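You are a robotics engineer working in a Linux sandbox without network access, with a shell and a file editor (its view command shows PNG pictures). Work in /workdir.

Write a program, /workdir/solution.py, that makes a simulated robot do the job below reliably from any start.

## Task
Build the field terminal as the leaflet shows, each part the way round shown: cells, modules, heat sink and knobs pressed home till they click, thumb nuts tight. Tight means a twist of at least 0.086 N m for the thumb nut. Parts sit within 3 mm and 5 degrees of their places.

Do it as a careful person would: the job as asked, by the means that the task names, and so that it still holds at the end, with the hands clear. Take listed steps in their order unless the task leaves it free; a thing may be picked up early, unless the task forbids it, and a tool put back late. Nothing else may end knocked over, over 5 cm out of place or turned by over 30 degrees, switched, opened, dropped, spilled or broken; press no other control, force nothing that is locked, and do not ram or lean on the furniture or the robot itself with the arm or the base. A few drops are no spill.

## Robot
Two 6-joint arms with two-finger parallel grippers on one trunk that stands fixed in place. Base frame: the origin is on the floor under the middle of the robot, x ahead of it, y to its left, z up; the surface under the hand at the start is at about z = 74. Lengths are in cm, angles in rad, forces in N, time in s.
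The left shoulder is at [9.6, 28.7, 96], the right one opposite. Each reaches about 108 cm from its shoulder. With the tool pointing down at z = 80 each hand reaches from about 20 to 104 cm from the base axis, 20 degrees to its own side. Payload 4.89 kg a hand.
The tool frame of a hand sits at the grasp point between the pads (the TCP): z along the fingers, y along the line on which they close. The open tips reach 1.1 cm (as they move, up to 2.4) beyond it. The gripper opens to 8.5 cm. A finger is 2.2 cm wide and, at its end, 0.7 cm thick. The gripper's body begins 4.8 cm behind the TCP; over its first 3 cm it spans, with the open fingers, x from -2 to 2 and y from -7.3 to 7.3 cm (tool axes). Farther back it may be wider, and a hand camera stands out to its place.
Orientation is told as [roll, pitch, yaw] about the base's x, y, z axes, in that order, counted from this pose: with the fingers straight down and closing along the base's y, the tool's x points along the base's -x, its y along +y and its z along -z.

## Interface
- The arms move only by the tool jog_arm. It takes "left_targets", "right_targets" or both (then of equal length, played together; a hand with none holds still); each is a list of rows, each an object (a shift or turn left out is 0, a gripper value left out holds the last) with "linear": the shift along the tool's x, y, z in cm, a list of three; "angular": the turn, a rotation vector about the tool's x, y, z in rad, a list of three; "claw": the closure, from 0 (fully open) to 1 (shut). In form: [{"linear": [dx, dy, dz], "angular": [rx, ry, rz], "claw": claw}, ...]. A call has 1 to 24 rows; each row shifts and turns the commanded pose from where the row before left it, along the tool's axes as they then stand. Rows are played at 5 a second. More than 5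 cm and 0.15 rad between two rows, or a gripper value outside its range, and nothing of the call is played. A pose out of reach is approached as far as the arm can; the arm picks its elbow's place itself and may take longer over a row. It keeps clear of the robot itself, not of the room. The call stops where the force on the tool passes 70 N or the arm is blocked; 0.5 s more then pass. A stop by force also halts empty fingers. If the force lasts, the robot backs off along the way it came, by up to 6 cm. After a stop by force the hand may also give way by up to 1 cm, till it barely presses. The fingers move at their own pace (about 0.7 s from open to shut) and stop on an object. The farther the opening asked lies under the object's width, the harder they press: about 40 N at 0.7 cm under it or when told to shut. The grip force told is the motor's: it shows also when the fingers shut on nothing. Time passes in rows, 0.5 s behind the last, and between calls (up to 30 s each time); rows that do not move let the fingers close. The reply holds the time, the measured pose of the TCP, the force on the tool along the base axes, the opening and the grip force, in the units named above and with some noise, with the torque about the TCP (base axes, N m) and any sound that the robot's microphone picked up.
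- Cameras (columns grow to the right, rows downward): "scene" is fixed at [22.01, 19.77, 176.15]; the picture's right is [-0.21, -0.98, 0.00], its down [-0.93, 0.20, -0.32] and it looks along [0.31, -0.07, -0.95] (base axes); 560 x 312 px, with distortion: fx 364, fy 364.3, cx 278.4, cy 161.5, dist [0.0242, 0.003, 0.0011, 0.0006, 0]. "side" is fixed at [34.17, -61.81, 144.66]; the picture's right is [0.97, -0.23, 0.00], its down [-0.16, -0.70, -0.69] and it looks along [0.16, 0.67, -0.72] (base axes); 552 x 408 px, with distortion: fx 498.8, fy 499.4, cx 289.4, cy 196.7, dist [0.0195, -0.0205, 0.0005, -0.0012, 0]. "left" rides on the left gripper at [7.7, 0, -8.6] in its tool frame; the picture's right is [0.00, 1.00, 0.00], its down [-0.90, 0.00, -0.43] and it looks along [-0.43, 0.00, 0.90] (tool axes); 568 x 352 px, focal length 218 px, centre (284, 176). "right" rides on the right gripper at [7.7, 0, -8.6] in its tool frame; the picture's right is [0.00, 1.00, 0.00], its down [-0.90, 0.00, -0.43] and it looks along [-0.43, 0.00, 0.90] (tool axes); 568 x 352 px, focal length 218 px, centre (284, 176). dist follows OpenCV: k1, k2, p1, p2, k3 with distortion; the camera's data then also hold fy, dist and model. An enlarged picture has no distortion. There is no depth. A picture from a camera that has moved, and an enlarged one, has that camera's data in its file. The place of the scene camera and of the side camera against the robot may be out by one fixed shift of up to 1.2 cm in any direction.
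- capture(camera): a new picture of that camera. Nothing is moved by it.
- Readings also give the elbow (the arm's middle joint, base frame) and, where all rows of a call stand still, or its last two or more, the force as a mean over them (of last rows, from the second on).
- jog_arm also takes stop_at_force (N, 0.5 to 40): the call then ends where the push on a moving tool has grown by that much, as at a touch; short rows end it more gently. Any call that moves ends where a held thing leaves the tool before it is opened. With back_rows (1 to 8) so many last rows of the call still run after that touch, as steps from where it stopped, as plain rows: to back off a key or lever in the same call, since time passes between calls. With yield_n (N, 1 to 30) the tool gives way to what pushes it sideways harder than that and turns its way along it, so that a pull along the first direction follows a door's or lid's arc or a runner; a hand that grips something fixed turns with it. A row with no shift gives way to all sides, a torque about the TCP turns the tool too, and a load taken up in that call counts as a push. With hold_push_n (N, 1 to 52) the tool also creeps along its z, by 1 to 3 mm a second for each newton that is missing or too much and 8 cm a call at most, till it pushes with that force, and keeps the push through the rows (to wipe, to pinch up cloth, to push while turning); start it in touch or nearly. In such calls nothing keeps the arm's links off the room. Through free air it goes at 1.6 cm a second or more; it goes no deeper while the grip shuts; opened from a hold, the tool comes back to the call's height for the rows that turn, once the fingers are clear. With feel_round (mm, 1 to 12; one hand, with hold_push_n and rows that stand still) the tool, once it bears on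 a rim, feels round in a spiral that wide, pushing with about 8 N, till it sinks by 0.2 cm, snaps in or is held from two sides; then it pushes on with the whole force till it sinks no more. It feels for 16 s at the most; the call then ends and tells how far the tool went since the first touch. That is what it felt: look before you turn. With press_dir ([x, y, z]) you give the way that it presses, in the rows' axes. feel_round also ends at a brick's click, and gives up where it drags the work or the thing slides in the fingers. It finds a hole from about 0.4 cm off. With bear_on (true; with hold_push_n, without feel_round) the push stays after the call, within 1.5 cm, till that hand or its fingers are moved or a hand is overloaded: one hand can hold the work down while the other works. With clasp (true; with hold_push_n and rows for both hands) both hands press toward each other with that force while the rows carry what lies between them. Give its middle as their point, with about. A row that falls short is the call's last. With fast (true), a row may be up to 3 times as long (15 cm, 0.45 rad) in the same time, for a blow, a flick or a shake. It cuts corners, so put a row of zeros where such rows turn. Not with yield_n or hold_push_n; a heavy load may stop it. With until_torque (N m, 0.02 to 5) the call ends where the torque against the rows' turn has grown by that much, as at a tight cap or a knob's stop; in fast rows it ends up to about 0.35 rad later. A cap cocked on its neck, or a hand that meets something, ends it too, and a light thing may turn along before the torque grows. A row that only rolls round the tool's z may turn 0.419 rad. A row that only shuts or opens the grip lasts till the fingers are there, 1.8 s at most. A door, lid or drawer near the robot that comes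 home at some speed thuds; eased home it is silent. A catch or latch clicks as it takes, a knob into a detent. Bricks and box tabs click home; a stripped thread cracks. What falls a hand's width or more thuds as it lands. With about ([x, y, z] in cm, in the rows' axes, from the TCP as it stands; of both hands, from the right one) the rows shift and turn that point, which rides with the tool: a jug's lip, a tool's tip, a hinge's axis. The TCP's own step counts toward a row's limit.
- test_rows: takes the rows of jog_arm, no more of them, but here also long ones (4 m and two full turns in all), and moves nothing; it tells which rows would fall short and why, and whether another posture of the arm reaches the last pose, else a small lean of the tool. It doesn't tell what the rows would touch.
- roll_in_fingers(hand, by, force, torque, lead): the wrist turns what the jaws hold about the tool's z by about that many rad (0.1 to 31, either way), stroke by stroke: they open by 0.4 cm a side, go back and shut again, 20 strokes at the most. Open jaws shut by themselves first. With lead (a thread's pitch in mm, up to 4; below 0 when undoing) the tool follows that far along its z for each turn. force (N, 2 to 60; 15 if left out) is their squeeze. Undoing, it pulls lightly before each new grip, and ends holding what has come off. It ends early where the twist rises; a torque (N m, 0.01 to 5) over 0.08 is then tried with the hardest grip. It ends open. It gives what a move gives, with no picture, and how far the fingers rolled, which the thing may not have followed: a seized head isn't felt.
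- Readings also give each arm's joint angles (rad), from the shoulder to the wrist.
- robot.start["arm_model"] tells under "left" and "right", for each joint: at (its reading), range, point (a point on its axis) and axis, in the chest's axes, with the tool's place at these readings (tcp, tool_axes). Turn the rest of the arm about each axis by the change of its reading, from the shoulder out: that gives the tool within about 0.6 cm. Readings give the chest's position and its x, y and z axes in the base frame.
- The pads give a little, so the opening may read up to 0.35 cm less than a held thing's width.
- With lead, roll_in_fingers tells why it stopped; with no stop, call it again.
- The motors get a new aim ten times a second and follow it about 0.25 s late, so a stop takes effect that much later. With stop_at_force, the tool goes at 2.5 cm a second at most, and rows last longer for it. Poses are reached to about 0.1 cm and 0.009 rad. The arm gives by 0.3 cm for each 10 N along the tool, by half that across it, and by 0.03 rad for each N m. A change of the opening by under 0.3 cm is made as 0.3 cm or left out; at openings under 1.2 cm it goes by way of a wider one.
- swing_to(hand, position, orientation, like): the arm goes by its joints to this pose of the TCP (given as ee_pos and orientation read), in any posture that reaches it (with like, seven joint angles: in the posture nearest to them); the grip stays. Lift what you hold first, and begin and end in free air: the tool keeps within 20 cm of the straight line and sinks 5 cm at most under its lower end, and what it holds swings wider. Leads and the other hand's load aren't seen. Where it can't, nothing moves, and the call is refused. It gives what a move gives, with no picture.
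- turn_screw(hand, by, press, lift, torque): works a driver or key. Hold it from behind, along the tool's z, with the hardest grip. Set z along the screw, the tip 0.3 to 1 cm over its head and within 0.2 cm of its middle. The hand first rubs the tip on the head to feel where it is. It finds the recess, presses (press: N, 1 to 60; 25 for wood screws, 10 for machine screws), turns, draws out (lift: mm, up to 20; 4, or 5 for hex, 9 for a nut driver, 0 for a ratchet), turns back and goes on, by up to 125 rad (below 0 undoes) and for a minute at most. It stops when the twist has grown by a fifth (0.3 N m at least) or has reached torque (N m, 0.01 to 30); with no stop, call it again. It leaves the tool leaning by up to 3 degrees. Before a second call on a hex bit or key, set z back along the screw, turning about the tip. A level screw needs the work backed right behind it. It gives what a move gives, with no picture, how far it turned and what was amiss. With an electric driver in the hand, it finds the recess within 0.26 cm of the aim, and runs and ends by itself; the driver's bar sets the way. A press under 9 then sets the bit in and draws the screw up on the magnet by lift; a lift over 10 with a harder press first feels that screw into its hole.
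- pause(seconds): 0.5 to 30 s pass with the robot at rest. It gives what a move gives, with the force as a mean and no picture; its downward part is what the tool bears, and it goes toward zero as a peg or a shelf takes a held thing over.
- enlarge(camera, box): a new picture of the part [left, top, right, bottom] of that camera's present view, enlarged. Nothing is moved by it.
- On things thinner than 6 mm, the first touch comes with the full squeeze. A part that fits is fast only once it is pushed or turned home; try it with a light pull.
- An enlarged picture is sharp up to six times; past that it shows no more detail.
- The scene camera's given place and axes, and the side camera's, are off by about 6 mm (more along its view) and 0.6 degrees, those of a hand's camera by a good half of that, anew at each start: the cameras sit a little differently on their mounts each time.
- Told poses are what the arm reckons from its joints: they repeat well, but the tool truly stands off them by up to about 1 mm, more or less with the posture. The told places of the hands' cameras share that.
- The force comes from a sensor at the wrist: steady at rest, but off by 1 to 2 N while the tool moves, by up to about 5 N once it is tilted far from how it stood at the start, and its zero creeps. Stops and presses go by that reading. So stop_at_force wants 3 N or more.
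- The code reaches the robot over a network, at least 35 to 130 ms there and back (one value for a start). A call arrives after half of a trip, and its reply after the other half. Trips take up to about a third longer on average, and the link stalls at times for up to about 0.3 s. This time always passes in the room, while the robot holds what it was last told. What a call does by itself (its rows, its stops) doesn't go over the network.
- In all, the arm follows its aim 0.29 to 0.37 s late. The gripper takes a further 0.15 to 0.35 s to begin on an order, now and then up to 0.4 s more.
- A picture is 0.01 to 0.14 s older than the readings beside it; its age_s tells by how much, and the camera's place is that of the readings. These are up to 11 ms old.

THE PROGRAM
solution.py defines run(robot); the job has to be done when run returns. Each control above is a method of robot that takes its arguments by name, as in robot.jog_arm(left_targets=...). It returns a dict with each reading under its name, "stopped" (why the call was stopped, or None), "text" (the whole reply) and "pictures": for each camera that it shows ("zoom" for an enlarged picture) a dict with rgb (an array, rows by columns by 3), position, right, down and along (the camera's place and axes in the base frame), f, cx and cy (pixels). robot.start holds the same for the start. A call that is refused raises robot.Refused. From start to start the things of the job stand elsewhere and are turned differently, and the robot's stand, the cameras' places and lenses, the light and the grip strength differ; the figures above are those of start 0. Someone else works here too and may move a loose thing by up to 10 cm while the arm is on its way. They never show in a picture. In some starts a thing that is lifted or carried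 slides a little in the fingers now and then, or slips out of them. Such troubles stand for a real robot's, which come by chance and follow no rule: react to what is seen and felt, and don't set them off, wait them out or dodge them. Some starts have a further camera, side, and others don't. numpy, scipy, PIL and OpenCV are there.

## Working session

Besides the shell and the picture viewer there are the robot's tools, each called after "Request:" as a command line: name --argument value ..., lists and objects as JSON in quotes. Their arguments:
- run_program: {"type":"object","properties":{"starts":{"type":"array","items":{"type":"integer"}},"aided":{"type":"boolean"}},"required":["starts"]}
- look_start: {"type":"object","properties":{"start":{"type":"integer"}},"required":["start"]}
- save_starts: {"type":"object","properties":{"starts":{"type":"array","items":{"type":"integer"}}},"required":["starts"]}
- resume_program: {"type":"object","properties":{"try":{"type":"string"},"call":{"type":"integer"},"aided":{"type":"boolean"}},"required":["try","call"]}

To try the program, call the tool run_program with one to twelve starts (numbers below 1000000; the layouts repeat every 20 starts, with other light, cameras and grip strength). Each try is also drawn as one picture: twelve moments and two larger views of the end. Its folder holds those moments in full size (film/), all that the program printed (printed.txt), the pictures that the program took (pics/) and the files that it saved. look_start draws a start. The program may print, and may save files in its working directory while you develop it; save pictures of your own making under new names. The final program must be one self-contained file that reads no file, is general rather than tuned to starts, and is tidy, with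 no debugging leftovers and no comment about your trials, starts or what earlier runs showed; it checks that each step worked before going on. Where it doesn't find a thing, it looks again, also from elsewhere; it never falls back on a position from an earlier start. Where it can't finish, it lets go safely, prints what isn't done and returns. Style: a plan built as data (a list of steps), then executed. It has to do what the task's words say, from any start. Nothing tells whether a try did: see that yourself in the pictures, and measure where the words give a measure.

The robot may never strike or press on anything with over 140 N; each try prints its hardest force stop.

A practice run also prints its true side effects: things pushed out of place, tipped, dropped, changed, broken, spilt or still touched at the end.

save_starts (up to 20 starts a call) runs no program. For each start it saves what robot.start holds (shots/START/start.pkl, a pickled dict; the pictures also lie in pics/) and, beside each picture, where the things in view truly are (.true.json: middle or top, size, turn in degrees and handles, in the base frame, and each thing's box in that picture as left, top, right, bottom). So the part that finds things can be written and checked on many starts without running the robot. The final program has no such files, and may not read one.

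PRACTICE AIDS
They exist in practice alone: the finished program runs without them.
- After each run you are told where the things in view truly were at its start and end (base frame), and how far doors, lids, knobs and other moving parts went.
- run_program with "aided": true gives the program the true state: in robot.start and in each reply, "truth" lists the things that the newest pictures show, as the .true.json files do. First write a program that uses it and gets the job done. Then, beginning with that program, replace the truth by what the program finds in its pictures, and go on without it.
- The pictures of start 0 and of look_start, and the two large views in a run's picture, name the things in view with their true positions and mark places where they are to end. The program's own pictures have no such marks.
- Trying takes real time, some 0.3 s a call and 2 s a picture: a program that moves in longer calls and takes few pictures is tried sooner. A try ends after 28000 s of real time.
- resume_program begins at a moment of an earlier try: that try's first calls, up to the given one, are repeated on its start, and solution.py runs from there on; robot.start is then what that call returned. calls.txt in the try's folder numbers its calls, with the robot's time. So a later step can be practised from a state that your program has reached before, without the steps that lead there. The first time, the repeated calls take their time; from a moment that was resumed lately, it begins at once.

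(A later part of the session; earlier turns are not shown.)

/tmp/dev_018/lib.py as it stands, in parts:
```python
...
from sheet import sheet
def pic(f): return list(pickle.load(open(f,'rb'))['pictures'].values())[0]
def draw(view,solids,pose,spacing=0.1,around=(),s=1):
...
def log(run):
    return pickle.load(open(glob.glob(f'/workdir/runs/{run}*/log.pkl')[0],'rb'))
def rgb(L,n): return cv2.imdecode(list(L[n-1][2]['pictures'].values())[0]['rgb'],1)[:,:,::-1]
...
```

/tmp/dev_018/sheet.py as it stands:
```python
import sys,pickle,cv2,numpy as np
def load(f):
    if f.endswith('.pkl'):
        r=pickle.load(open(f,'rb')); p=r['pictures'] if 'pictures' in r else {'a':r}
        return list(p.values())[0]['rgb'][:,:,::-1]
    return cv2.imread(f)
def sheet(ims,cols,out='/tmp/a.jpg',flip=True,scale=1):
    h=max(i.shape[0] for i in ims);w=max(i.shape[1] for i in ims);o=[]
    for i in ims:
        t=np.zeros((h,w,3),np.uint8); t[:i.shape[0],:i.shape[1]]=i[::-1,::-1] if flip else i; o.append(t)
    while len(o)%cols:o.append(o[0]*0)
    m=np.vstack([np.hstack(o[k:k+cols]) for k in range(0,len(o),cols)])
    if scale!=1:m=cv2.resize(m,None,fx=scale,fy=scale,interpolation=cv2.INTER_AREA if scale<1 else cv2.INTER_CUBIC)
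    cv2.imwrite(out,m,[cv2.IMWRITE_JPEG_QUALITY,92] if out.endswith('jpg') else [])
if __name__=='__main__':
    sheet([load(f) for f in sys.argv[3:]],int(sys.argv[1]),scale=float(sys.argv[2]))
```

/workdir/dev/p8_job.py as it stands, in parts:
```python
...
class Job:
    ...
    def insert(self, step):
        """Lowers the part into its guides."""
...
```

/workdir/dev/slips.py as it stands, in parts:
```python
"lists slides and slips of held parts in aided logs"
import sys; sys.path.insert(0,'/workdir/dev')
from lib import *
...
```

View /tmp/a.jpg

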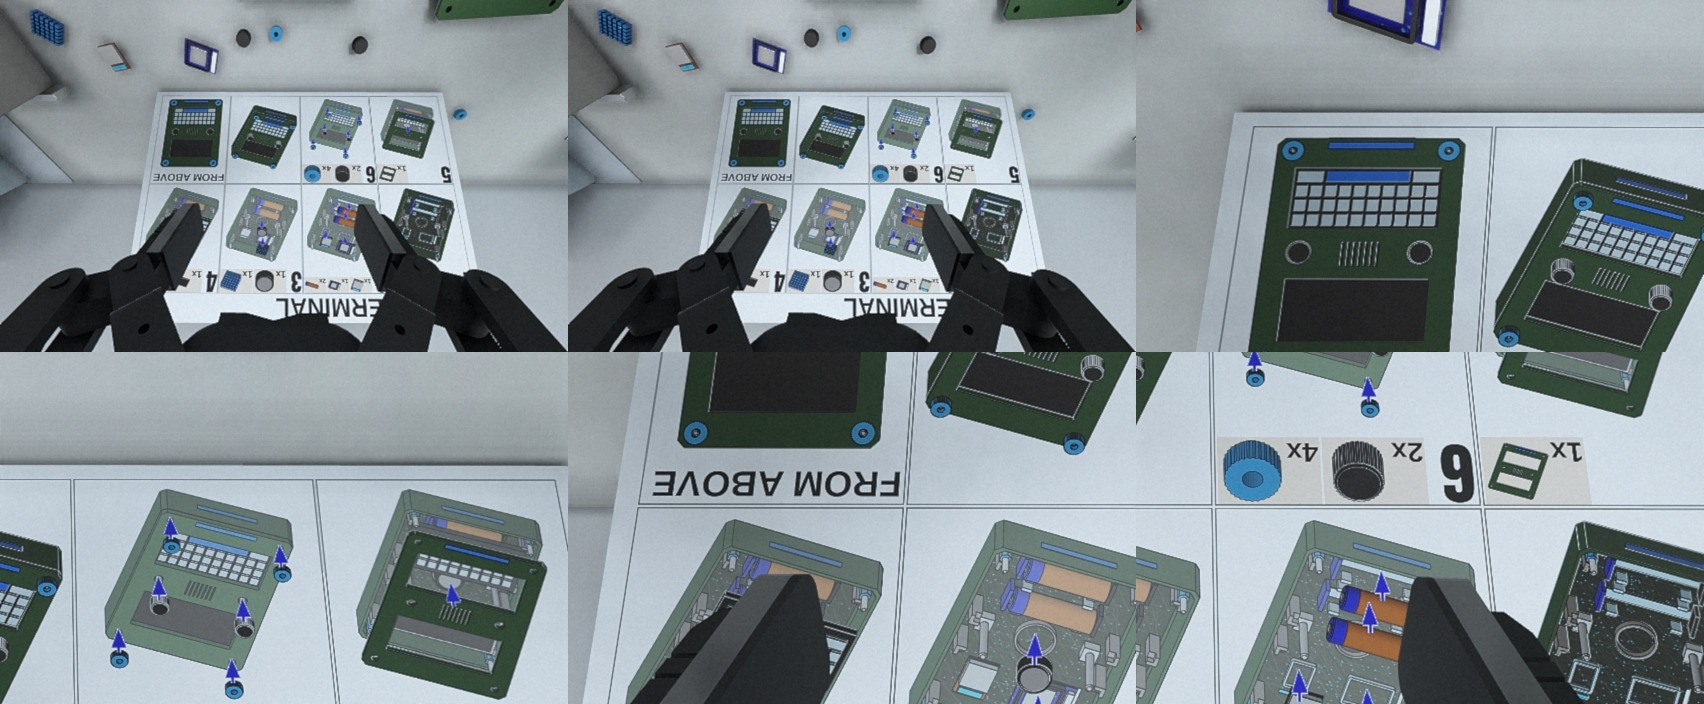

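```bash
cd /workdir; awk '{n=substr($1,2)+0} n>=341&&n<=420' runs/018_start27/notes.txt | cut -c1-170 | grep -v "case \[\|stray" | head -24; cat > /tmp/v2.py <<'EOF'
import sys; sys.path.insert(0,'/workdir/dev')
from lib import *
ims=[]; C={}
for a in sys.argv[1:]:
    run,n=a.split(':'); n=int(n)
    if run not in C: C[run]=log(run)[1]
    L=C[run]
    while not L[n-1][2]['pictures']: n+=1
    im=rgb(L,n)[:,:,::-1].copy(); cv2.putText(im,f'{run[-2:]}:{n}',(5,20),0,.7,(0,0,255),2); ims.append(cv2.resize(im,(454,282),interpolation=cv2.INTER_AREA))
while len(ims)%3: ims.append(ims[0]*0)
cv2.imwrite('/tmp/a.jpg',np.vstack([np.hstack(ims[k:k+3]) for k in range(0,len(ims),3)]),[1,88])
EOF
python3 /tmp/v2.py 018_start27:294 018_start27:305 018_start27:297 018_start21:279 018_start21:280 018_start21:283; grep -h "close look" runs/018_start*/notes.txt | awk '{print $NF}' | sort -n | uniq -c | tr '\n' ' '
```

```text
[341 596s]   grasp ('right', 3.14, 0, 0, 0, 2.4)
[343 605s]   nearby [(0.96, 69.9, -23.8)]
[344 605s]   close look [-0.17  0.22 -0.   -0.   -0.    0.  ] 0.61
[345 605s]   close look [-0.18 -0.25 -0.    0.    0.    0.  ] 0.58
[351 614s]   grasp ('right', 4.71, 0, 0, 0, 2.3)
[353 621s]   nearby [(0.97, 69.9, -23.8)]
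[354 621s]   close look [-0.13 -0.04 -0.   -0.   -0.   -0.12] 0.55
[355 621s]   close look [ 0.26 -0.15 -0.   -0.    0.    0.  ] 0.62
[361 630s]   grasp ('right', 3.14, 0, 0, 0, 2.3)
[363 638s]   nearby [(0.97, 69.9, -23.8)]
[364 638s]   close look [ 0.11 -0.    0.   -0.   -0.   -0.18] 0.48
[365 638s]   close look [-0.16 -0.27 -0.    0.    0.    0.01] 0.59
[371 646s]   grasp ('right', 4.71, 0, 0, 0, 2.3)
[373 655s]   nearby [(0.96, 69.8, -23.8)]
[374 655s]   close look [-0.02  0.24  0.    0.    0.   -0.1 ] 0.59
[375 655s]   close look [0.04 0.07 0.   0.   0.   0.01] 0.96
[379 664s]   at grasp [ 0.01  0.01  0.01 -0.    0.    0.  ] 0.92 tool [-0.18 -0.02 -0.  ]
[380 666s]   shut 2.61 26.6 [-1.5 -1.4  1.3]
[381 666s]   load [-0.23 -0.    0.  ]/0.90 [-0.22  0.03  0.05]/0.90 [-0.23  0.04  0.06]/0.90 [0. 0. 0.]
[388 681s]   load [0.02 0.05 0.  ]/0.97 [0.02 0.05 0.01]/0.97 [0.02 0.05 0.02]/0.97 [-0.01 -0.    0.  ]
[391 686s]   align [ 0.01 -0.   -0.03] [-0.01  0.    0.  ]
[392 688s]   touch [0.05 0.01 0.23] [-0.1 -0.5  1.6]
[393 690s]   push 15 0.2 [-1.9 -2.9 14.5]
[394 692s]    HEARD snap
      1 0.12       1 0.25       1 0.28       1 0.29       1 0.33       1 0.37       2 0.38       1 0.41       3 0.42       1 0.44       2 0.45       1 0.47       2 0.48       1 0.49       1 0.5       2 0.52       1 0.53       1 0.55       1 0.56       1 0.57       2 0.58       3 0.59       4 0.6       2 0.61       5 0.62       1 0.63       2 0.64       1 0.7       3 0.72       3 0.73       3 0.74       3 0.75       1 0.76       3 0.77       3 0.79       4 0.8       2 0.81       1 0.83       2 0.84       2 0.86       1 0.87       2 0.88       1 0.89       2 0.9       3 0.91       9 0.92       8 0.93       7 0.94      15 0.95      15 0.96      11 0.97      26 0.98      34 0.99      46 1.0 
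```

View /tmp/a.jpg

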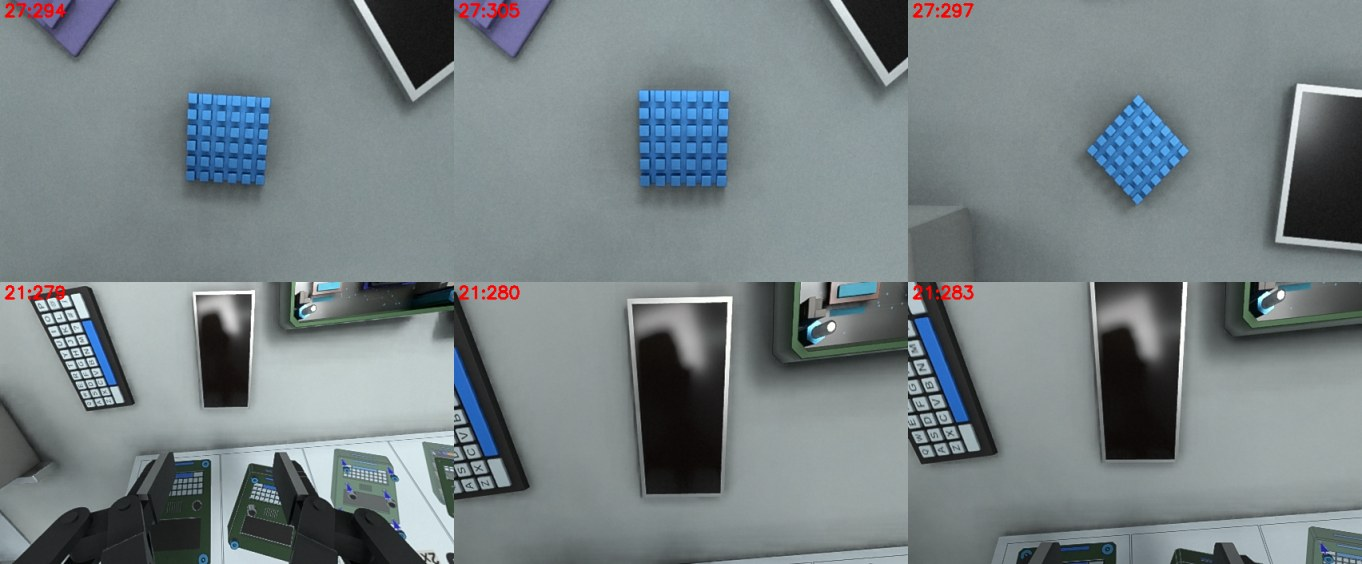

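```bash
cd /workdir; sed -i 's/rgb(L,n)\[:,:,::-1\].copy()/rgb(L,n).copy()/' /tmp/v2.py; for s in 20 23 24 25 27 29 30 31 32 33 34; do awk -v s=$s '/=====/{st=$4" "$5} /nearby/{nb=$0} /close look/{ if ($NF<0.85 && !(s==27&&st=="heat sink")) {sub(/.*nearby/,"",nb); print s, st, $0, nb}}' runs/018_start$s/notes.txt; done | sed -E 's/ +/ /g' | cut -c1-190; echo; for k in "at grasp" "seated" "  case " "  pin" ; do echo "$k: $(grep -h "$k" runs/018_start*/notes.txt | sed 's/ tool.*//' | awk '{print $NF}' | sort -n | head -12 | tr '\n' ' ')"; done; grep -c "touch \[" runs/018_start*/notes.txt | tr '\n' ' '
```

```text
20 heat sink [266 481s] close look [-0.09 0.34 0. -0. 0. -0. ] 0.42 [(0.98, 55.7, -28.9)]
20 heat sink [267 481s] close look [-0.15 -0.14 0. 0. 0. -0.05] 0.49 [(0.98, 55.7, -28.9)]
20 face plate [364 657s] close look [ 0. -0.14 0. 0. 0. -0.01] 0.8 [(0.78, 60.7, 26.3)]
23 speaker [218 401s] close look [-1.42 -1.41 -0. -0. 0. -0. ] 0.12 [(0.6, 86.2, -23.1), (0.57, 87.2, -21.9)]
23 face plate [353 648s] close look [ 0.04 -0.06 -0. -0. 0. -0. ] 0.77 [(0.76, 61.2, 27.6)]
24 heat sink [270 478s] close look [ 0. -0.32 0. 0. 0. -0. ] 0.58 [(0.95, 57.4, -45.0)]
24 face plate [357 630s] close look [ 0.01 -0.13 0. 0. 0. -0.01] 0.76 [(0.75, 60.9, 11.8)]
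25 heat sink [241 403s] close look [ 0.03 -0.21 -0. 0. 0. 0. ] 0.25 [(0.97, 77.5, 14.0)]
25 heat sink [242 403s] close look [-0.12 -0.18 -0. 0. -0. 0. ] 0.53 [(0.97, 77.5, 14.0)]
25 heat sink [251 421s] close look [ 0.13 -0.18 -0. -0. 0. -0.12] 0.38 [(0.96, 77.5, 14.1)]
25 heat sink [252 421s] close look [ 0.08 -0.01 0. 0. 0. -0. ] 0.75 [(0.96, 77.5, 14.1)]
25 face plate [343 586s] close look [-0.03 -0.09 0. -0. 0. 0.01] 0.74 [(0.75, 62.4, 20.1)]
27 display [405 708s] close look [ 0.78 0.05 -0. 0. 0. 0. ] 0.79 [(0.64, 70.8, -12.0)]
27 face plate [463 813s] close look [-0.09 -0.25 0. 0. -0. -0. ] 0.77 [(0.74, 63.7, 22.8)]
27 thumb nut [563 970s] close look [-0.05 0.14 -0. 0. -0. -0. ] 0.83 [(0.91, 74.3, -2.9)]
29 heat sink [241 416s] close look [-0.04 -0.1 0. -0. 0. 0.23] 0.47 [(0.94, 86.5, -24.3)]
29 heat sink [258 452s] close look [0.27 0.05 0. 0. 0. 0.01] 0.6 [(0.97, 59.8, -29.0)]
29 display [289 506s] close look [ 0.61 0.02 -0. -0. 0. -0.01] 0.84 [(0.61, 72.4, -9.9)]
29 face plate [345 608s] close look [ 0.1 -0.03 0. 0. -0. -0. ] 0.77 [(0.72, 62.3, 21.0)]
30 heat sink [247 446s] close look [ 0.18 0.2 -0. 0. 0. -0.31] 0.42 [(0.93, 75.0, -19.9)]
30 heat sink [248 446s] close look [-0.09 0.08 -0. -0. 0. -0.04] 0.45 [(0.93, 75.0, -19.9)]
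30 heat sink [257 464s] close look [-0.26 -0.05 -0. -0. 0. -0.3 ] 0.42 [(0.94, 75.0, -19.9)]
30 heat sink [258 464s] close look [-0.14 0.22 0. -0. -0. -0. ] 0.48 [(0.94, 75.0, -19.9)]
30 heat sink [267 481s] close look [-0.16 -0.18 0. -0. 0. -0.16] 0.45 [(0.94, 75.0, -19.9)]
30 heat sink [268 481s] close look [-0.1 -0.04 0. -0. -0. 0. ] 0.7 [(0.94, 75.0, -19.9)]
30 display [299 536s] close look [ 1.42 -0.05 -0. -0. 0. -0.02] 0.64 [(0.67, 64.3, -19.9)]
30 face plate [358 641s] close look [-0.01 -0.18 0. -0. 0. 0. ] 0.8 [(0.75, 63.2, 13.3)]
31 face plate [328 589s] close look [ 0.04 -0.14 0. -0. 0. -0.01] 0.79 [(0.75, 61.7, 13.3)]
32 face plate [325 587s] close look [ 0.02 -0.15 -0. -0. -0. -0.01] 0.81 [(0.81, 58.7, 32.8)]
32 thumb nut [541 1393s] close look [ 0.04 -0.04 -0. -0. 0. 0. ] 0.79 [(0.76, 42.5, 34.5)]
33 heat sink [230 414s] close look [-0.16 0.11 -0. -0. -0. -0.03] 0.44 [(0.95, 83.9, -5.1)]
33 heat sink [231 414s] close look [-0.1 -0.13 -0. 0. -0. -0.01] 0.56 [(0.95, 83.9, -5.1)]
33 heat sink [240 433s] close look [ 0.28 -0.1 0. -0. -0. -0.01] 0.41 [(0.95, 83.9, -5.0)]
33 heat sink [241 433s] close look [-0.23 -0.31 -0. -0. -0. -0. ] 0.6 [(0.95, 83.9, -5.0)]
33 heat sink [250 452s] close look [0.25 0.12 0. 0. 0. 0. ] 0.37 [(0.95, 83.9, -5.1)]
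33 heat sink [251 452s] close look [ 0.17 0.07 -0. -0. 0. -0. ] 0.38 [(0.95, 83.9, -5.1)]
33 heat sink [260 470s] close look [-0.04 -0.05 0. 0. -0. -0. ] 0.8 [(0.95, 83.9, -5.1)]
33 display [290 524s] close look [-0.95 -1.26 0. -0. 0. -0.37] 0.33 [(0.62, 75.3, -17.3)]
33 face plate [353 646s] close look [-0.09 0.01 -0. -0. -0. 0.01] 0.81 [(0.75, 71.2, 18.1)]
33 thumb nut [554 1448s] close look [ 0.03 0.1 -0. -0. 0. -0. ] 0.84 [(0.91, 42.2, 19.7)]
34 heat sink [285 505s] close look [-0.33 0.1 -0. -0. -0. -0.22] 0.52 [(0.92, 50.4, -6.2), (0.61, 57.6, 1.0)]
34 heat sink [286 505s] close look [ 9.09 4.5 0. -0. 0. 0.45] 0.29 [(0.92, 50.4, -6.2), (0.61, 57.6, 1.0)]
34 heat sink [287 505s] close look [-0.13 -0.11 0. -0. 0. 0. ] 0.62 [(0.92, 50.4, -6.2), (0.61, 57.6, 1.0)]
34 heat sink [296 521s] close look [ 0.29 -0.28 0. -0. 0. -0.26] 0.6 [(0.93, 50.4, -6.2), (0.61, 57.7, 0.9)]
34 heat sink [297 521s] close look [-8.9 -4.4 0. 0. 0. 0.3] 0.28 [(0.93, 50.4, -6.2), (0.61, 57.7, 0.9)]
34 heat sink [298 521s] close look [ 0.11 0.05 0. 0. -0. 0. ] 0.62 [(0.93, 50.4, -6.2), (0.61, 57.7, 0.9)]
34 face plate [415 729s] close look [ 0.25 -0.1 -0. -0. -0. -0.01] 0.8 [(0.82, 64.7, 34.8)]

at grasp: 0.01 0.02 0.09 0.31 0.68 0.7 0.7 0.7 0.7 0.72 0.72 0.73 
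seated: 0.82 0.83 0.83 0.84 0.86 0.86 0.86 0.86 0.86 0.86 0.87 0.87 
  case : 0.75 0.75 0.76 0.76 0.76 0.76 0.76 0.78 0.78 0.78 0.79 0.79 
  pin: 0.69 0.76 0.78 0.78 0.8 0.8 0.84 0.84 0.84 0.85 0.85 0.86 
runs/018_start20/notes.txt:17 runs/018_start21/notes.txt:6 runs/018_start23/notes.txt:16 runs/018_start24/notes.txt:16 runs/018_start25/notes.txt:15 runs/018_start27/notes.txt:17 runs/018_start29/notes.txt:15 runs/018_start30/notes.txt:15 runs/018_start31/notes.txt:16 runs/018_start32/notes.txt:16 runs/018_start33/notes.txt:15 runs/018_start34/notes.txt:15 
```

```bash
cd /workdir; ls; wc -l dev/p[1-8]_*.py; cat dev/p8_job.py
```

```text
dev
pics
runs
shots
solution.py
start0
  208 dev/p1_geom.py
  122 dev/p2_models.py
  167 dev/p3_see.py
  260 dev/p4_find.py
   92 dev/p4_room.py
  149 dev/p5_hand.py
   86 dev/p6_plan.py
  137 dev/p7_bench.py
  666 dev/p8_job.py
 1887 total
# ----------------------------------------------------------------------------
# The work
# ----------------------------------------------------------------------------

STATIONS = [(38, -28), (58, -28), (78, -28), (78, 5), (58, 5), (38, 5), (38, 38), (58, 38), (78, 38)]
OVERVIEW = (114, 0, 454, 211)
CARRY = TABLE + 6.5
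COARSE, FINE = ((0.6, 0.4), (0.25, 0.15, 0.1, 0.06)), ((0.3, 0.2), (0.15, 0.1, 0.06))
NUDGES = [(0, 0), (0, 0)] + [(r * np.cos(a), r * np.sin(a)) for r in (0.09, 0.18) for a in np.arange(4) * TURN / 4 + 9 * r]
TIGHT = 0.15


def freedom(kind, slide, sink, tip, spin):
    """How far a part's pose may be off, without the turns that leave its look the same."""
    return np.array([slide, slide, sink, 0 if kind is CELL else tip, tip, spin if kind.period else 0])


def best_fit(fits):
    return max(fits, key=lambda result: result[1])


class Job:
    def __init__(self, robot):
        self.bench, self.sounds = Bench(), []
        self.hands = self.left, self.right = Hand(robot, 'left', self.sounds), Hand(robot, 'right', self.sounds)
        self.hand = self.right

    # Getting about

    def go(self, goal, opening=None):
        """Travels to the goal: gently with a load, and by feel where there is little room."""
        hand = self.hand
        gap, points = self.bench.route(hand, goal)
        guard = {'stop_at_force': 15} if gap < 0.6 or hand.bumped else {}
        hand.move(*points, opening=opening, stride=2.2 if hand.load else 4.5, **guard)

    def use(self, hand):
        if hand is not self.hand:
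            self.go(self.hand.rest)
            self.hand = hand

    def lift(self):
        """Straight up, till the fingers and their load are above the case."""
        hand = self.hand
        lowest = apply(hand.aim, list(product((-1.1, 1.1), (0,), (2.6,))))[:, 2].min()
        if hand.load:
            lowest = min(lowest, hand.load.kind.corners(hand.aim @ hand.load.pose)[:, 2].min())
        if lowest < CARRY - 0.1:
            hand.move(raised(hand.aim, CARRY - lowest), stride=1.5)

    def hover(self, x, y, dx, dy):
        """Takes the camera high above the bench, this far aside of a place that it is to see."""
        pitch = 0.06 - np.arctan2(max(x - 69, 0), 42)
        self.go(camera_at(max(min(x, 69) + dx, 33), y + dy, TABLE + 42, 0, pitch))

    def lookout(self, tool, opening):
        """A pose over the given one from which the camera looks down on the part."""
        poses = [raised(tool @ shift(x=-aside), rise) for aside in (6, 3, 0) for rise in (9, 12, 15)]
        poses = [pose for pose in poses if self.hand.reaches(pose)] or [raised(tool, 8)]
        return max(poses, key=lambda pose: min(self.bench.clearance([pose], opening), 1.5))

    # Looking

    def prepare(self):
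        bench = self.bench
        self.left.move(self.left.rest)
        for _ in range(2):
            stations, bench.records = self.photograph()
            for sighting in CASE.sightings(stations)[:2]:
                bench.case = sighting.pose
                if self.calibrate(self.left) and self.calibrate(self.right):
                    bench.take_stock(stations)
                    note_stock(self.bench)
                    return
        raise Stuck('the case is not to be seen')

    def record(self, case=None):
        return Record(self.hand, self.hand.aim, self.hand.look_at_box(*OVERVIEW), case)

    def photograph(self):
        """Three neighbouring views of each part of the bench, and a record of the first."""
        stations = []
        for x, y in STATIONS:
            self.use(self.left if y > 20 else self.right)
            stations.append([])
            for dx, dy in ((0, 0), (-4, 2), (-2, -3.4)):
                self.hover(x, y, dx, dy)
                stations[-1].append(self.record())
        return [[record.view for record in records] for records in stations], [records[0] for records in stations]

    def record_case(self):
        """Pictures the case as it is now, so that anything that falls into it will stand out."""
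        bench = self.bench
        self.go(camera_at(*bench.case[:2, 3], TABLE + 30, 0, 0.06))
        bench.records = [record for record in bench.records if record.case is None] + [self.record(bench.case)]

    def calibrate(self, hand):
        """Finds how the hand's camera sits on its mount, from views all round the case."""
        bench = self.bench
        self.use(hand)
        for _ in range(2):
            views = []
            middle = bench.case[:3, 3] + (0, 0, 2)
            for yaw, pitch in ((-2.36, 0), (-0.79, 0), (-0.79, -0.45), (0.79, -0.45), (0.79, 0), (2.36, 0)):
                yaw, slant = yaw + hand.wrist_middle(middle), 0.15 - pitch
                sight = np.array([np.cos(yaw) * np.sin(slant), np.sin(yaw) * np.sin(slant), -np.cos(slant)])
                self.go(camera_at(*(middle - 23 * sight), yaw, pitch))
                views.append(hand.look(CASE.corners(bench.case, 0.5), 0))
            x = start = np.r_[np.zeros(6), bench.case[:2, 3], heading(bench.case)]
            spread = np.array([0.5] * 3 + [0.01] * 3 + [2, 2, 0.2])
            for reaches in ((1.2, 0.8, 0.5), (0.3, 0.2, 0.1, 0.06)):
                groups = [Edges(view, CASE.solids, on_table(*x[6:]), 0.3) for view in views]
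                x, share = solve(groups, lambda x, view: inv(view.told @ twist(x[:6])) @ on_table(*x[6:]),
                                 x, start, spread, reaches)
                hand.mount[:] = twist(x[:6])
            note('calibrated', hand.side, x, share)
            if share > 0.72:
                bench.case = on_table(*x[6:])
                return True
            hand.mount[:] = np.eye(4)
            self.search_case()
        return False

    def search_case(self):
        """Looks for the case round the place where it stood."""
        bench, look = self.bench, Look(self.bench.built, TURN, 0.2)
        self.hover(*bench.case[:2, 3], -6, 0)
        view = self.case_view(12)
        score, place = look.search([view], spread_places(bench.case[:2, 3], 11, look.step, look.yaws[::2]))
        note('searched case', score, place)
        bench.case = on_table(*place)

    def case_view(self, pad=0.0):
        hand = self.hand
        view = hand.look(apply(self.bench.case, CASE.look.bounds + np.sign(CASE.look.bounds) * (pad, pad, 0)), 0)
        if hand.load:
            view.clutter.append((hand.load.kind.solids, hand.part()))
        return view

    def measure_case(self, views, around=()):
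        """Updates the case's pose. False if the views don't show it where it was."""
        bench = self.bench
        level = on_table(*bench.case[:2, 3], heading(bench.case))
        pose, share = fit(views, bench.built, level, (1, 1, 0.15, 0.003, 0.003, 0.1), ((1.0, 0.6),) + FINE, 0.2, around)
        note('  case', six(inv(bench.case) @ pose), share)
        if share > 0.55:
            bench.case = pose
        return share > 0.55

    def confirm(self, spot):
        """Looks closely at the part or, failing that, at its like nearby. Returns the spot and the view."""
        hand, kind = self.hand, spot.kind
        nearby = [seen for seen in kind.sightings([[hand.look()]], self.bench.hidden)
                  if seen.score > 0.55 and distance(seen.pose, spot.pose) < 12 and not self.bench.known(seen)]
        nearby.sort(key=lambda seen: 0.3 * (distance(seen.pose, spot.pose) > 3) - seen.score)
        note('  nearby', [(round(float(s.score), 2), *s.pose[:2, 3].round(1).tolist()) for s in nearby[:4]])
        for seen in nearby[:2] + [spot]:
            view = hand.look(kind.corners(seen.pose, 1.2))
            if kind.period:
                guess = seen.pose @ turn(z=kind.period * round(wrap(heading(spot.pose) - heading(seen.pose)) / kind.period))
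            else:
                guess = shift(*seen.pose[:3, 3])
            guesses = [guess] + ([guess @ shift(y=2.3) @ turn(z=np.pi)] if kind is RADIO else [])
            pose, share = best_fit(fit([view], kind.solids, g, freedom(kind, 1, 0, 0, 0.2), COARSE, 0.1) for g in guesses)
            note('  close look', six(inv(spot.pose) @ pose), share)
            if share > 0.68:
                return Spot(kind, pose, CONFIRMED, sure=True), view
        return None, None

    def fit_anyhow(self, views, spot):
        """The spot that suits the views best when the part may also be tilted or lie the other way round."""
        kind, spread, scene = spot.kind, freedom(spot.kind, 0.8, 0.8, 0.3, 0.3), self.bench.scene()
        middle, centre, spacing = shift(*kind.middle), shift(*spot.middle), 0.08 + 0.02 * kind.look.radius

        def fitted(guess):
            pose, share = fit(views, kind.solids, guess, spread, COARSE, spacing, scene, faint=True)
            seen, whole = (sum(len(Edges(view, kind.solids, pose, spacing, around, True).points) for view in views)
                           for around in (scene, ()))
            sunk = max(TABLE - 0.3 - apply(pose, kind.vertices)[:, 2].min(), 0)
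            return pose, share * min(seen / (0.6 * whole + 1), 1) - sunk

        best = fitted(spot.pose)
        if kind.period or abs(spot.pose[2, 2]) < 0.7:
            best = best_fit([best, fitted(centre @ turn(z=np.pi) @ inv(centre) @ spot.pose)])
        leans = [sign * np.eye(3)[axis] for axis in (0, 1) for sign in (1, -1) if spread[3 + axis]]
        for size in (0.5, 0.25):
            best = best_fit([best] + [fitted(best[0] @ middle @ turn(*size * lean) @ inv(middle)) for lean in leans])
        return Spot(kind, *best)

    @staticmethod
    def right_way_up(views, spot):
        """Knobs and nuts look much the same from both ends; the bore or the collar tells which is the underside."""
        kind, middle = spot.kind, shift(*spot.kind.middle)

        def evidence(pose):
            around = [(kind.solids, pose)]
            count = sum(len(Edges(view, kind.solids[:1], pose, 0.06, around).points) for view in views)
            share = count and fit(views, kind.solids[:1], pose, (0.05, 0.05, 0.03, 0, 0, 0), FINE[1:], 0.06, around)[1]
            note('   underside', tilt(pose), count, share)
            return count * (share - 0.45)

        return replace(spot, pose=max((spot.pose, spot.pose @ middle @ turn(x=np.pi) @ inv(middle)), key=evidence))

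    def examine(self, kind, site, change=None):
        """Looks from three sides for a part that may lie anyhow at the site, where it shows as a change.
        Returns its likeliest spot, with the score 0 if there is none."""
        bench, reach = self.bench, 1.5 + 0.5 * kind.look.radius
        if self.hand.sign * site[1] < -14:
            self.use(self.left if self.hand is self.right else self.right)
        views, space = [], np.r_[site[:2], TABLE + 2] + np.array(list(product((-1, 1), repeat=3))) * (reach + kind.look.radius, reach + kind.look.radius, 2)
        for dx, dy in ((0, 0), (-12, 9), (-12, -9)):
            self.hover(*site[:2], dx, dy)
            views.append(self.hand.look(space, 0))

        def new(spot):
            return spot.score > 0.25 and not bench.known(spot) and (change is None or change.at(spot.middle) > 0.08)

        fits = [(self.fit_anyhow(views, spot), spot) for spot in list(filter(new, kind.strays(views, site, reach)))[:6]]
        for f, s in fits: note('   stray', s.score, s.middle, f.score, f.middle, tilt(f.pose), heading(f.pose), change and change.at(f.middle))
        fits = [(found, found.score * spot.score ** 0.3 - 0.01 * tilt(found.pose)) for found, spot in fits if new(found)]
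        spot = best_fit(fits + [(Spot(kind, shift(*site), 0.0), 0.0)])[0]
        return self.right_way_up(views, spot) if fits and kind in (KNOB, NUT) else spot

    def compare(self, kind, record):
        """Takes a record's view again, and tells what has changed in it."""
        bench = self.bench
        self.use(record.hand)
        self.go(record.tool)
        view = self.record().view
        if record.case is None:
            return Change(kind, record.view, view, np.eye(4), bench.vacated, CASE.corners(bench.case, 0.3))
        self.measure_case([view])
        return Change(kind, record.view, view, bench.case @ inv(record.case), bench.vacated)

    def search(self, kind, site):
        """Looks for a lost part wherever something has changed, from the site outward, and ever less choosily."""
        best, visited = Spot(kind, shift(*site), 0.0), []
        for count, record in enumerate(sorted(self.bench.records, key=lambda record: record.remoteness(site))):
            change, enough = self.compare(kind, record), max(0.64 - 0.04 * count, 0.45)
            note('  changes', record.case is not None, [(*p[:2].round(1).tolist(), round(change.at(p), 2)) for p in change.sites()])
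            for point in sorted(change.sites(), key=lambda point: np.linalg.norm(point - site)):
                if best.score < 0.76 and all(np.linalg.norm(point - other) > 1.5 for other in visited):
                    visited.append(point)
                    best = max(best, self.examine(kind, point, change), key=lambda spot: spot.score)
            if best.score >= enough:
                break
        return best

    # Picking a part up

    def grasp_for(self, spot, barred):
        """The hand and grip that take this part best; a grip fit for the case is preferred."""
        bench, choices = self.bench, []
        near = [solid for solid in bench.built
                if np.linalg.norm(apply(bench.case, solid.middle) - spot.middle) < solid.radius + 10]
        case = Solids(near) if near and not spot.sure else None
        for grip in chain(*(grip.variants(spot.pose) for grip in GRIPS if grip.kind is spot.kind)):
            tool, ground = spot.pose @ grip.pose(), spot.pose @ grip.ground()
            if tilt(tool @ DOWN) > 1.0:
                continue
            poses = [spot.pose @ grip.pose(above) for above in (0, 1, 2, 5, 8)]
            gap = bench.clearance(poses, self.opening_for(spot, grip), ignore=spot, case=case)
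            merit = min(gap, 1.2) + 0.03 * min(gap, 5) + 4 * min(gap - 0.05, 0) + 0.9 * (grip.fits and spot.sure and not grip.less)
            merit -= 0.3 * abs(wrap(grip.tumble * TURN / 4 + grip.lean)) + 0.3 * tilt(ground) + 0.5 * abs(tool[2, 1])
            merit -= 0.5 * grip.less + 1.5 * sum(map(grip.resembles, barred)) + 6 * max(TABLE - ground[2, 3] - grip.tip - 0.05, 0)
            for hand in self.hands:
                if hand.sign * tool[1, 3] > -14 and hand.reaches(raised(tool, 8)):
                    ease = 0.02 * hand.wrist_spare(tool) - 0.3 * (hand.wrist_spare(tool) < 0.25)
                    choices.append((merit + ease + 0.003 * hand.sign * tool[1, 3] + 0.04 * (hand is self.hand), hand, grip, gap))
        if not choices:
            raise Stuck(f'the {spot.kind.name} is out of reach')
< truncated lines 289-379 >
...e a little, and sets it back if the case comes along."""
        hand, bench, start = self.hand, self.bench, self.hand.aim
        if box_gap(spot.middle, bench.case, CASE.look.bounds) > spot.kind.look.radius + 1:
            return True
        if not hand.play(hand.line(start, raised(start, 1.2), 0.4), rest=2):
            return False
        views, spread = [self.case_view()], (0.5, 0.5, 0.5, 0.08, 0.08, 0.05)
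        pose, share = best_fit(fit(views, bench.built, raised(bench.case, rise), spread, COARSE, 0.2) for rise in (0, 1.0))
        note('  lifted', six(inv(bench.case) @ pose), share)
        if share < 0.4 or apply(pose @ inv(bench.case), start[:3, 3])[2] < start[2, 3] + 0.6:
            return True
        hand.feel(start)
        return False

    def measure_load(self, margin=0.7):
        """Updates the pose of the part between the fingers, in which it may have slid.
        Returns the view, or None if that doesn't show the part."""
        hand, kind, scene = self.hand, self.hand.load.kind, self.bench.scene()
        pose = hand.part()
        view = hand.look(kind.corners(pose, margin))

        def fitted(guess, *spread):
            return fit([view], kind.solids, guess, freedom(kind, *spread), FINE, 0.08, scene)

        found = fitted(pose, 0.3, 0.01, 0.003, 0.05)
        sunk = best_fit(fitted(raised(pose, -drop), 0.04, 0.2, 0.003, 0.02) for drop in (0, 0.3, 0.6, -0.3))
        free = fit([view], kind.solids, sunk[0], freedom(kind, 0.4, 0.3, 0.1, 0.05), COARSE, 0.08, scene)
        note('  load', *[f'{six(inv(pose) @ f[0])[:3]}/{f[1]:.2f}' for f in (found, sunk, free)], six(inv(pose) @ free[0])[3:])
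        if abs((sunk[0] - pose)[2, 3]) > 0.15 and sunk[1] > found[1] - 0.03:
            found = sunk
        if free[1] > found[1] + (-0.01 if kind.large else 0.08):
            found = free
        if found[1] < 0.5:
            return None
        hand.load.pose = inv(hand.pose) @ found[0]
        return view

    def put_down(self):
        """Sets the part down where there is room, as upright as the tool can hold it."""
        hand, bench = self.hand, self.bench
        load, kind = hand.load, hand.load.kind
        self.lift()
        place, up = bench.open_place(kind, hand), (DOWN @ load.pose)[:3, 2]
        pitch = np.clip(-np.arctan2(up[0], up[2]), -0.87, 0.87)
        tools = []
        for swing in (0, 1, -1, 2, -2, 3, -3, 4):
            tool = tool_at(0, 0, 0, hand.yaw_of(hand.aim) + swing * TURN / 8, pitch)
            corners = kind.corners(tool @ load.pose)
            tools.append(shift(*(place - np.r_[corners.mean(0)[:2], corners[:, 2].min()])) @ tool)
        tool = max(tools, key=lambda tool: (hand.reaches(raised(tool, 7)) and hand.wrist_spare(tool) > 0.4,
                                            min(bench.clearance([tool], load.grip.width + 1.4), 2)))
        self.go(raised(tool, CARRY - TABLE))
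        if hand.feel(raised(tool, 1.8)):
            hand.feel(raised(tool, -0.6), 5, 0.15)
        pose = hand.part()
        note('  put down', pose[:3, 3], tilt(pose), pitch)
        if hand.holding() and tilt(pose) < 0.2 and not (kind.lift or load.grip.tumble):
            bench.enter(Spot(kind, on_table(*pose[:2, 3], heading(pose)), URGENT, sure=True))
        else:
            bench.enter(Spot(kind, pose, URGENT))
        hand.load = None
        hand.fingers(min(load.grip.width + 1.4, FULL_OPEN))
        self.lift()

    def let_go(self):
        """Puts down whatever is held, or notes where it was lost, and takes the hand up."""
        hand = self.hand
        if hand.holding():
            self.put_down()
        elif hand.load:
            self.bench.lose(hand.load.kind, hand.part())
            hand.load = None
        self.lift()

    def fetch(self, step):
        """Ends holding the part in a grip with which it can be fitted."""
        for _ in range(12):
            if self.hand.holding() and (self.hand.load.tries or self.in_guides(step)):
                return
            self.let_go()
            self.pick(step.kind)
        raise Stuck(f'the {step.name} could not be gripped well')

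    # Fitting a part

    def misfit(self, step, pose):
        """How far a part is from its place: sideways, upward and by the angle."""
        kind, middle = step.kind, shift(*step.kind.middle)
        off = inv(self.bench.case @ shift(*step.seat) @ middle) @ pose @ middle
        slant = abs(np.arcsin(off[2, 0])) if kind is CELL else tilt(off)
        return np.hypot(*off[:2, 3]), off[2, 3], max(slant, abs(wrap(heading(off), kind.period)) if kind.period else 0)

    def in_guides(self, step):
        aside, above, angle = self.misfit(step, self.hand.part())
        return aside < 0.4 and above < step.inside and angle < 0.15

    def seat_for(self, step):
        """The part's pose in the case, turned about its own axis as suits the hand."""
        hand, bench, load = self.hand, self.bench, self.hand.load
        base = shift(*step.seat) @ shift(*step.kind.middle) @ turn(x=step.roll) @ shift(*-step.kind.middle)
        own = 0.0 if step.kind.period else heading(DOWN @ load.pose)

        def merit(seat):
            tool = bench.case @ seat @ inv(load.pose)
            gap = bench.clearance([raised(tool, 6)], hand.opening)
            return min(gap, 1.5) + min(hand.wrist_spare(tool), 0.4) * 5 + 0.1 * hand.wrist_spare(tool)

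        return max((base @ turn(z=own + angle) for angle in step.turns), key=merit)

    def approach(self, step):
        """Brings the part over its seat. Returns the seat, and a view each of the case and the seat from the way there."""
        hand, bench, load = self.hand, self.bench, self.hand.load
        self.lift()
        for _ in range(3):
            seat = self.seat_for(step)
            tool = bench.case @ seat @ inv(load.pose)
            self.go(self.lookout(raised(tool, CARRY - TABLE - step.seat[2] - 9), hand.opening))
            views = [self.case_view()]
            if self.measure_case(views):
                if step.pin:
                    views.append(hand.look(step.kind.corners(bench.case @ seat, 0.3)))
                self.go(raised(bench.case @ seat @ inv(load.pose), CARRY - TABLE - step.seat[2]))
                return seat, views
            self.search_case()
        raise Trouble('the case is not to be seen')

    def pin_offset(self, step, views):
        """How far the pin that takes the part stands from where the case's pose puts it."""
        hand, bench = self.hand, self.bench
        solids = pin(*step.seat[:2], step.pin, step.seat[2] + 0.1, step.seat[2] + step.entry)
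        around = [(PLATE.solids, bench.case @ shift(z=RIM + 0.05))]
        views[-1].clutter.append((step.kind.solids, hand.part()))
        pose, share = fit(views, solids, bench.case, (0.1, 0.1, 0.05, 0, 0, 0), ((0.15, 0.1), (0.08, 0.05)), 0.05, around)
        note('  pin', six(inv(bench.case) @ pose), share)
        return pose @ inv(bench.case) if share > 0.5 else np.eye(4)

    def align(self, goal):
        """Brings the part to this pose. The joints stick a little, so the hand comes in
        the same way each time and corrects its aim by what it missed the time before."""
        hand, load = self.hand, self.hand.load
        aim = goal @ inv(load.pose)
        side = 0.35 * unit(np.cross((0, 0, 1), aim[:3, 3] - hand.base))
        for gain in (1.0, 0.8, 0.7, 0.7, 0.7):
            above = raised(aim, 0.6)
            aside = shift(*side) @ above @ turn(0.015, 0.015, 0.015)
            if not hand.play(hand.line(hand.aim, aside, 1.0) + [aside, above, above, raised(aim, 0.3), aim], rest=2):
                raise Trouble(f'the {hand.side} arm was stopped: {hand.stopped}')
            pose = hand.part()
            miss = (load.kind.corners(pose) - load.kind.corners(goal))[:, :2]
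            if np.linalg.norm(miss, axis=1).max() < 0.04 + 0.002 * load.kind.look.radius:
                break
            aim = aim @ load.pose @ twist(gain * np.r_[(inv(pose) @ goal)[:3, 3], rotvec(inv(pose) @ goal)]) @ inv(load.pose)
        note('  align', (pose - goal)[:3, 3], rotvec(pose @ inv(goal)))

    def push(self, force):
        hand = self.hand
        hand.play([], rest=6, hold_push_n=force, press_dir=(-hand.aim[2, :3]).round(4).tolist())

    def back_out(self, step):
        hand = self.hand
        hand.move(raised(hand.aim, step.entry + 1.0 - self.misfit(step, hand.part())[1]), stride=0.5, rest=0)

    def insert(self, step):
        """Lowers the part into its guides."""
        hand, bench, load = self.hand, self.bench, self.hand.load
        load.tries -= 1
        seat, earlier = self.approach(step)
        for dx, dy in NUDGES:
            if not hand.feel(raised(bench.case @ seat @ inv(load.pose), step.entry + 1.6), rest=2):
                raise Trouble(f'the {step.name} was stopped on its way down: {hand.stopped}')
            view = hand.holding() and self.measure_load(1.3 if step.pin else 0.7)
            if not view:
                load.tries = 0
                raise Trouble(f'the {step.name} is not in the fingers as it should be')
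            if not self.measure_case([self.case_view()] + earlier[:1]):
                raise Trouble('the case is not where it was')
            target = shift(dx, dy) @ bench.case @ seat
            if step.pin:
                target = self.pin_offset(step, earlier[1:] + [view]) @ target
            earlier = []
            self.align(raised(target, step.entry + 0.3))
            hand.feel(raised(hand.aim, (step.hang or -0.3) - step.entry - 0.3), 5, 0.12, rest=2 * bool(step.hang))
            note('  touch', (hand.part() - target)[:3, 3], hand.force)
            if hand.holding() and (step.finish == 'lay' and not step.hang or not self.in_guides(step)):
                self.push(8)
                note('  push', (hand.part() - target)[:3, 3], hand.force)
            if not hand.holding():
                raise Trouble(f'the {step.name} left the fingers')
            if self.in_guides(step) or self.clicked():
                return
            self.back_out(step)
        raise Trouble(f'the {step.name} does not go in')

    def clicked(self):
        return any('snap' in sound or 'click' in sound for sound in self.sounds)

    def lay(self, step):
        self.release(0.4)

    def click(self, step):
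        """Presses the part, harder and harder, till it is heard to click."""
        for force in (15, 25, 35, 45):
            if not self.clicked():
                self.push(force)
                note('  push', force, self.misfit(step, self.hand.part())[1], self.hand.force)
        if not self.clicked():
            self.back_out(step)
            raise Trouble(f'the {step.name} does not click')
        self.release(0.8 if step.pin else 0.4)

    def screw(self, step):
        """Runs the nut down its stud and makes sure that it stands up to the twist."""
        hand, bench, load = self.hand, self.bench, self.hand.load
        for _ in range(7):
            hand.read(hand.call('roll_in_fingers', hand=hand.side, by=25, force=15, torque=TIGHT, lead=0.8))
            hand.aim, stiff = hand.pose, hand.stopped
            if hand.opening < 1.0:
                raise Trouble(f'the {step.name} came off its stud')
            guess = shift(*hand.part()[:3, 3])
            pose, share = fit([hand.look(NUT.corners(guess, 1.0))], NUT.solids, guess, (0.5, 0.5, 0.1, 0, 0, 0),
                              COARSE, 0.08, bench.scene())
            note('  rolled', stiff, six(inv(guess) @ pose), share, 'height', pose[2, 3] - TABLE, guess[2, 3] - TABLE)
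            pose = pose if share > 0.5 else guess
            hand.move(tool_at(*pose[:2, 3], pose[2, 3] + load.grip.pose()[2, 3], hand.yaw_of(hand.pose)), stride=0.5)
            load.pose = inv(hand.pose) @ pose
            if stiff and self.resists():
                return self.release(0.8)
        raise Stuck(f'the {step.name} does not come tight')

    def resists(self):
        hand = self.hand
        if hand.yaw_of(hand.aim) - hand.wrist_middle(hand.aim[:3, 3]) < -2.4:
            hand.move(hand.aim @ turn(z=-1.0))
        hand.fingers(0.0)
        stopped = not hand.play([hand.aim @ turn(z=0.03 * k) for k in range(1, 17)], rest=0, until_torque=TIGHT)
        note('  twist', stopped, hand.opening)
        hand.fingers(hand.load.grip.width + 0.8)
        return stopped

    def release(self, gap):
        hand = self.hand
        width, hand.load = hand.load.grip.width, None
        hand.fingers(width + gap)
        hand.move(hand.aim @ shift(z=-2.5), stride=0.7, rest=0)
        self.lift()

    def inspect(self, step):
        """Checks by sight that the part sits in its place."""
        hand, bench, kind = self.hand, self.bench, step.kind

        def in_place(pose, slack):
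            return (np.abs(self.misfit(step, pose)) < slack * np.array([0.25, 0.25, 0.07])).all()

        self.go(self.lookout(raised(hand.aim, -9), hand.opening))
        self.measure_case([self.case_view()], [(kind.solids, bench.case @ shift(*step.seat))])
        seat = bench.case @ shift(*step.seat)
        pose, share = fit([hand.look(kind.corners(seat, 0.8))], kind.solids, seat, freedom(kind, 0.3, 0.1, 0.05, 0.05),
                          FINE, 0.08, bench.scene())
        note('  seated', six(inv(seat) @ pose), share)
        if share > 0.55 and in_place(pose, 1):
            return
        spot, felt = self.examine(kind, apply(seat, kind.middle)), step.finish != 'lay'
        if in_place(spot.pose, 2.5 if felt else 1) if spot.score > 0.5 else felt:
            return
        bench.lose(kind, seat)
        self.sounds.clear()
        raise Trouble(f'the {step.name} is not in its place')

    def do(self, step):
        self.sounds.clear()
        for attempt in range(9):
            try:
                note('=====', step.name)
                if not attempt:
                    self.record_case()
                self.fetch(step)
                if not self.in_guides(step):
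                    self.insert(step)
                {'lay': self.lay, 'click': self.click, 'screw': self.screw}[step.finish](step)
                self.inspect(step)
                return self.bench.add(step)
            except Trouble as trouble:
                note('TROUBLE', str(trouble))
        raise Stuck(f'the {step.name} could not be fitted')

    def withdraw(self):
        for _ in range(3):
            try:
                self.let_go()
                return self.go(self.hand.rest)
            except Trouble as trouble:
                print(f'While clearing the hands: {trouble}.')


def run(robot):
    job = Job(robot)
    try:
        job.prepare()
        for step in PLAN:
            job.do(step)
    except (Trouble, Stuck) as reason:
        print(f'Stopped: {reason}.')
    job.withdraw()
    left_over = [step.name for step in PLAN if step not in job.bench.done]
    print('Not done: ' + ', '.join(left_over) if left_over else 'The terminal is built.')
```

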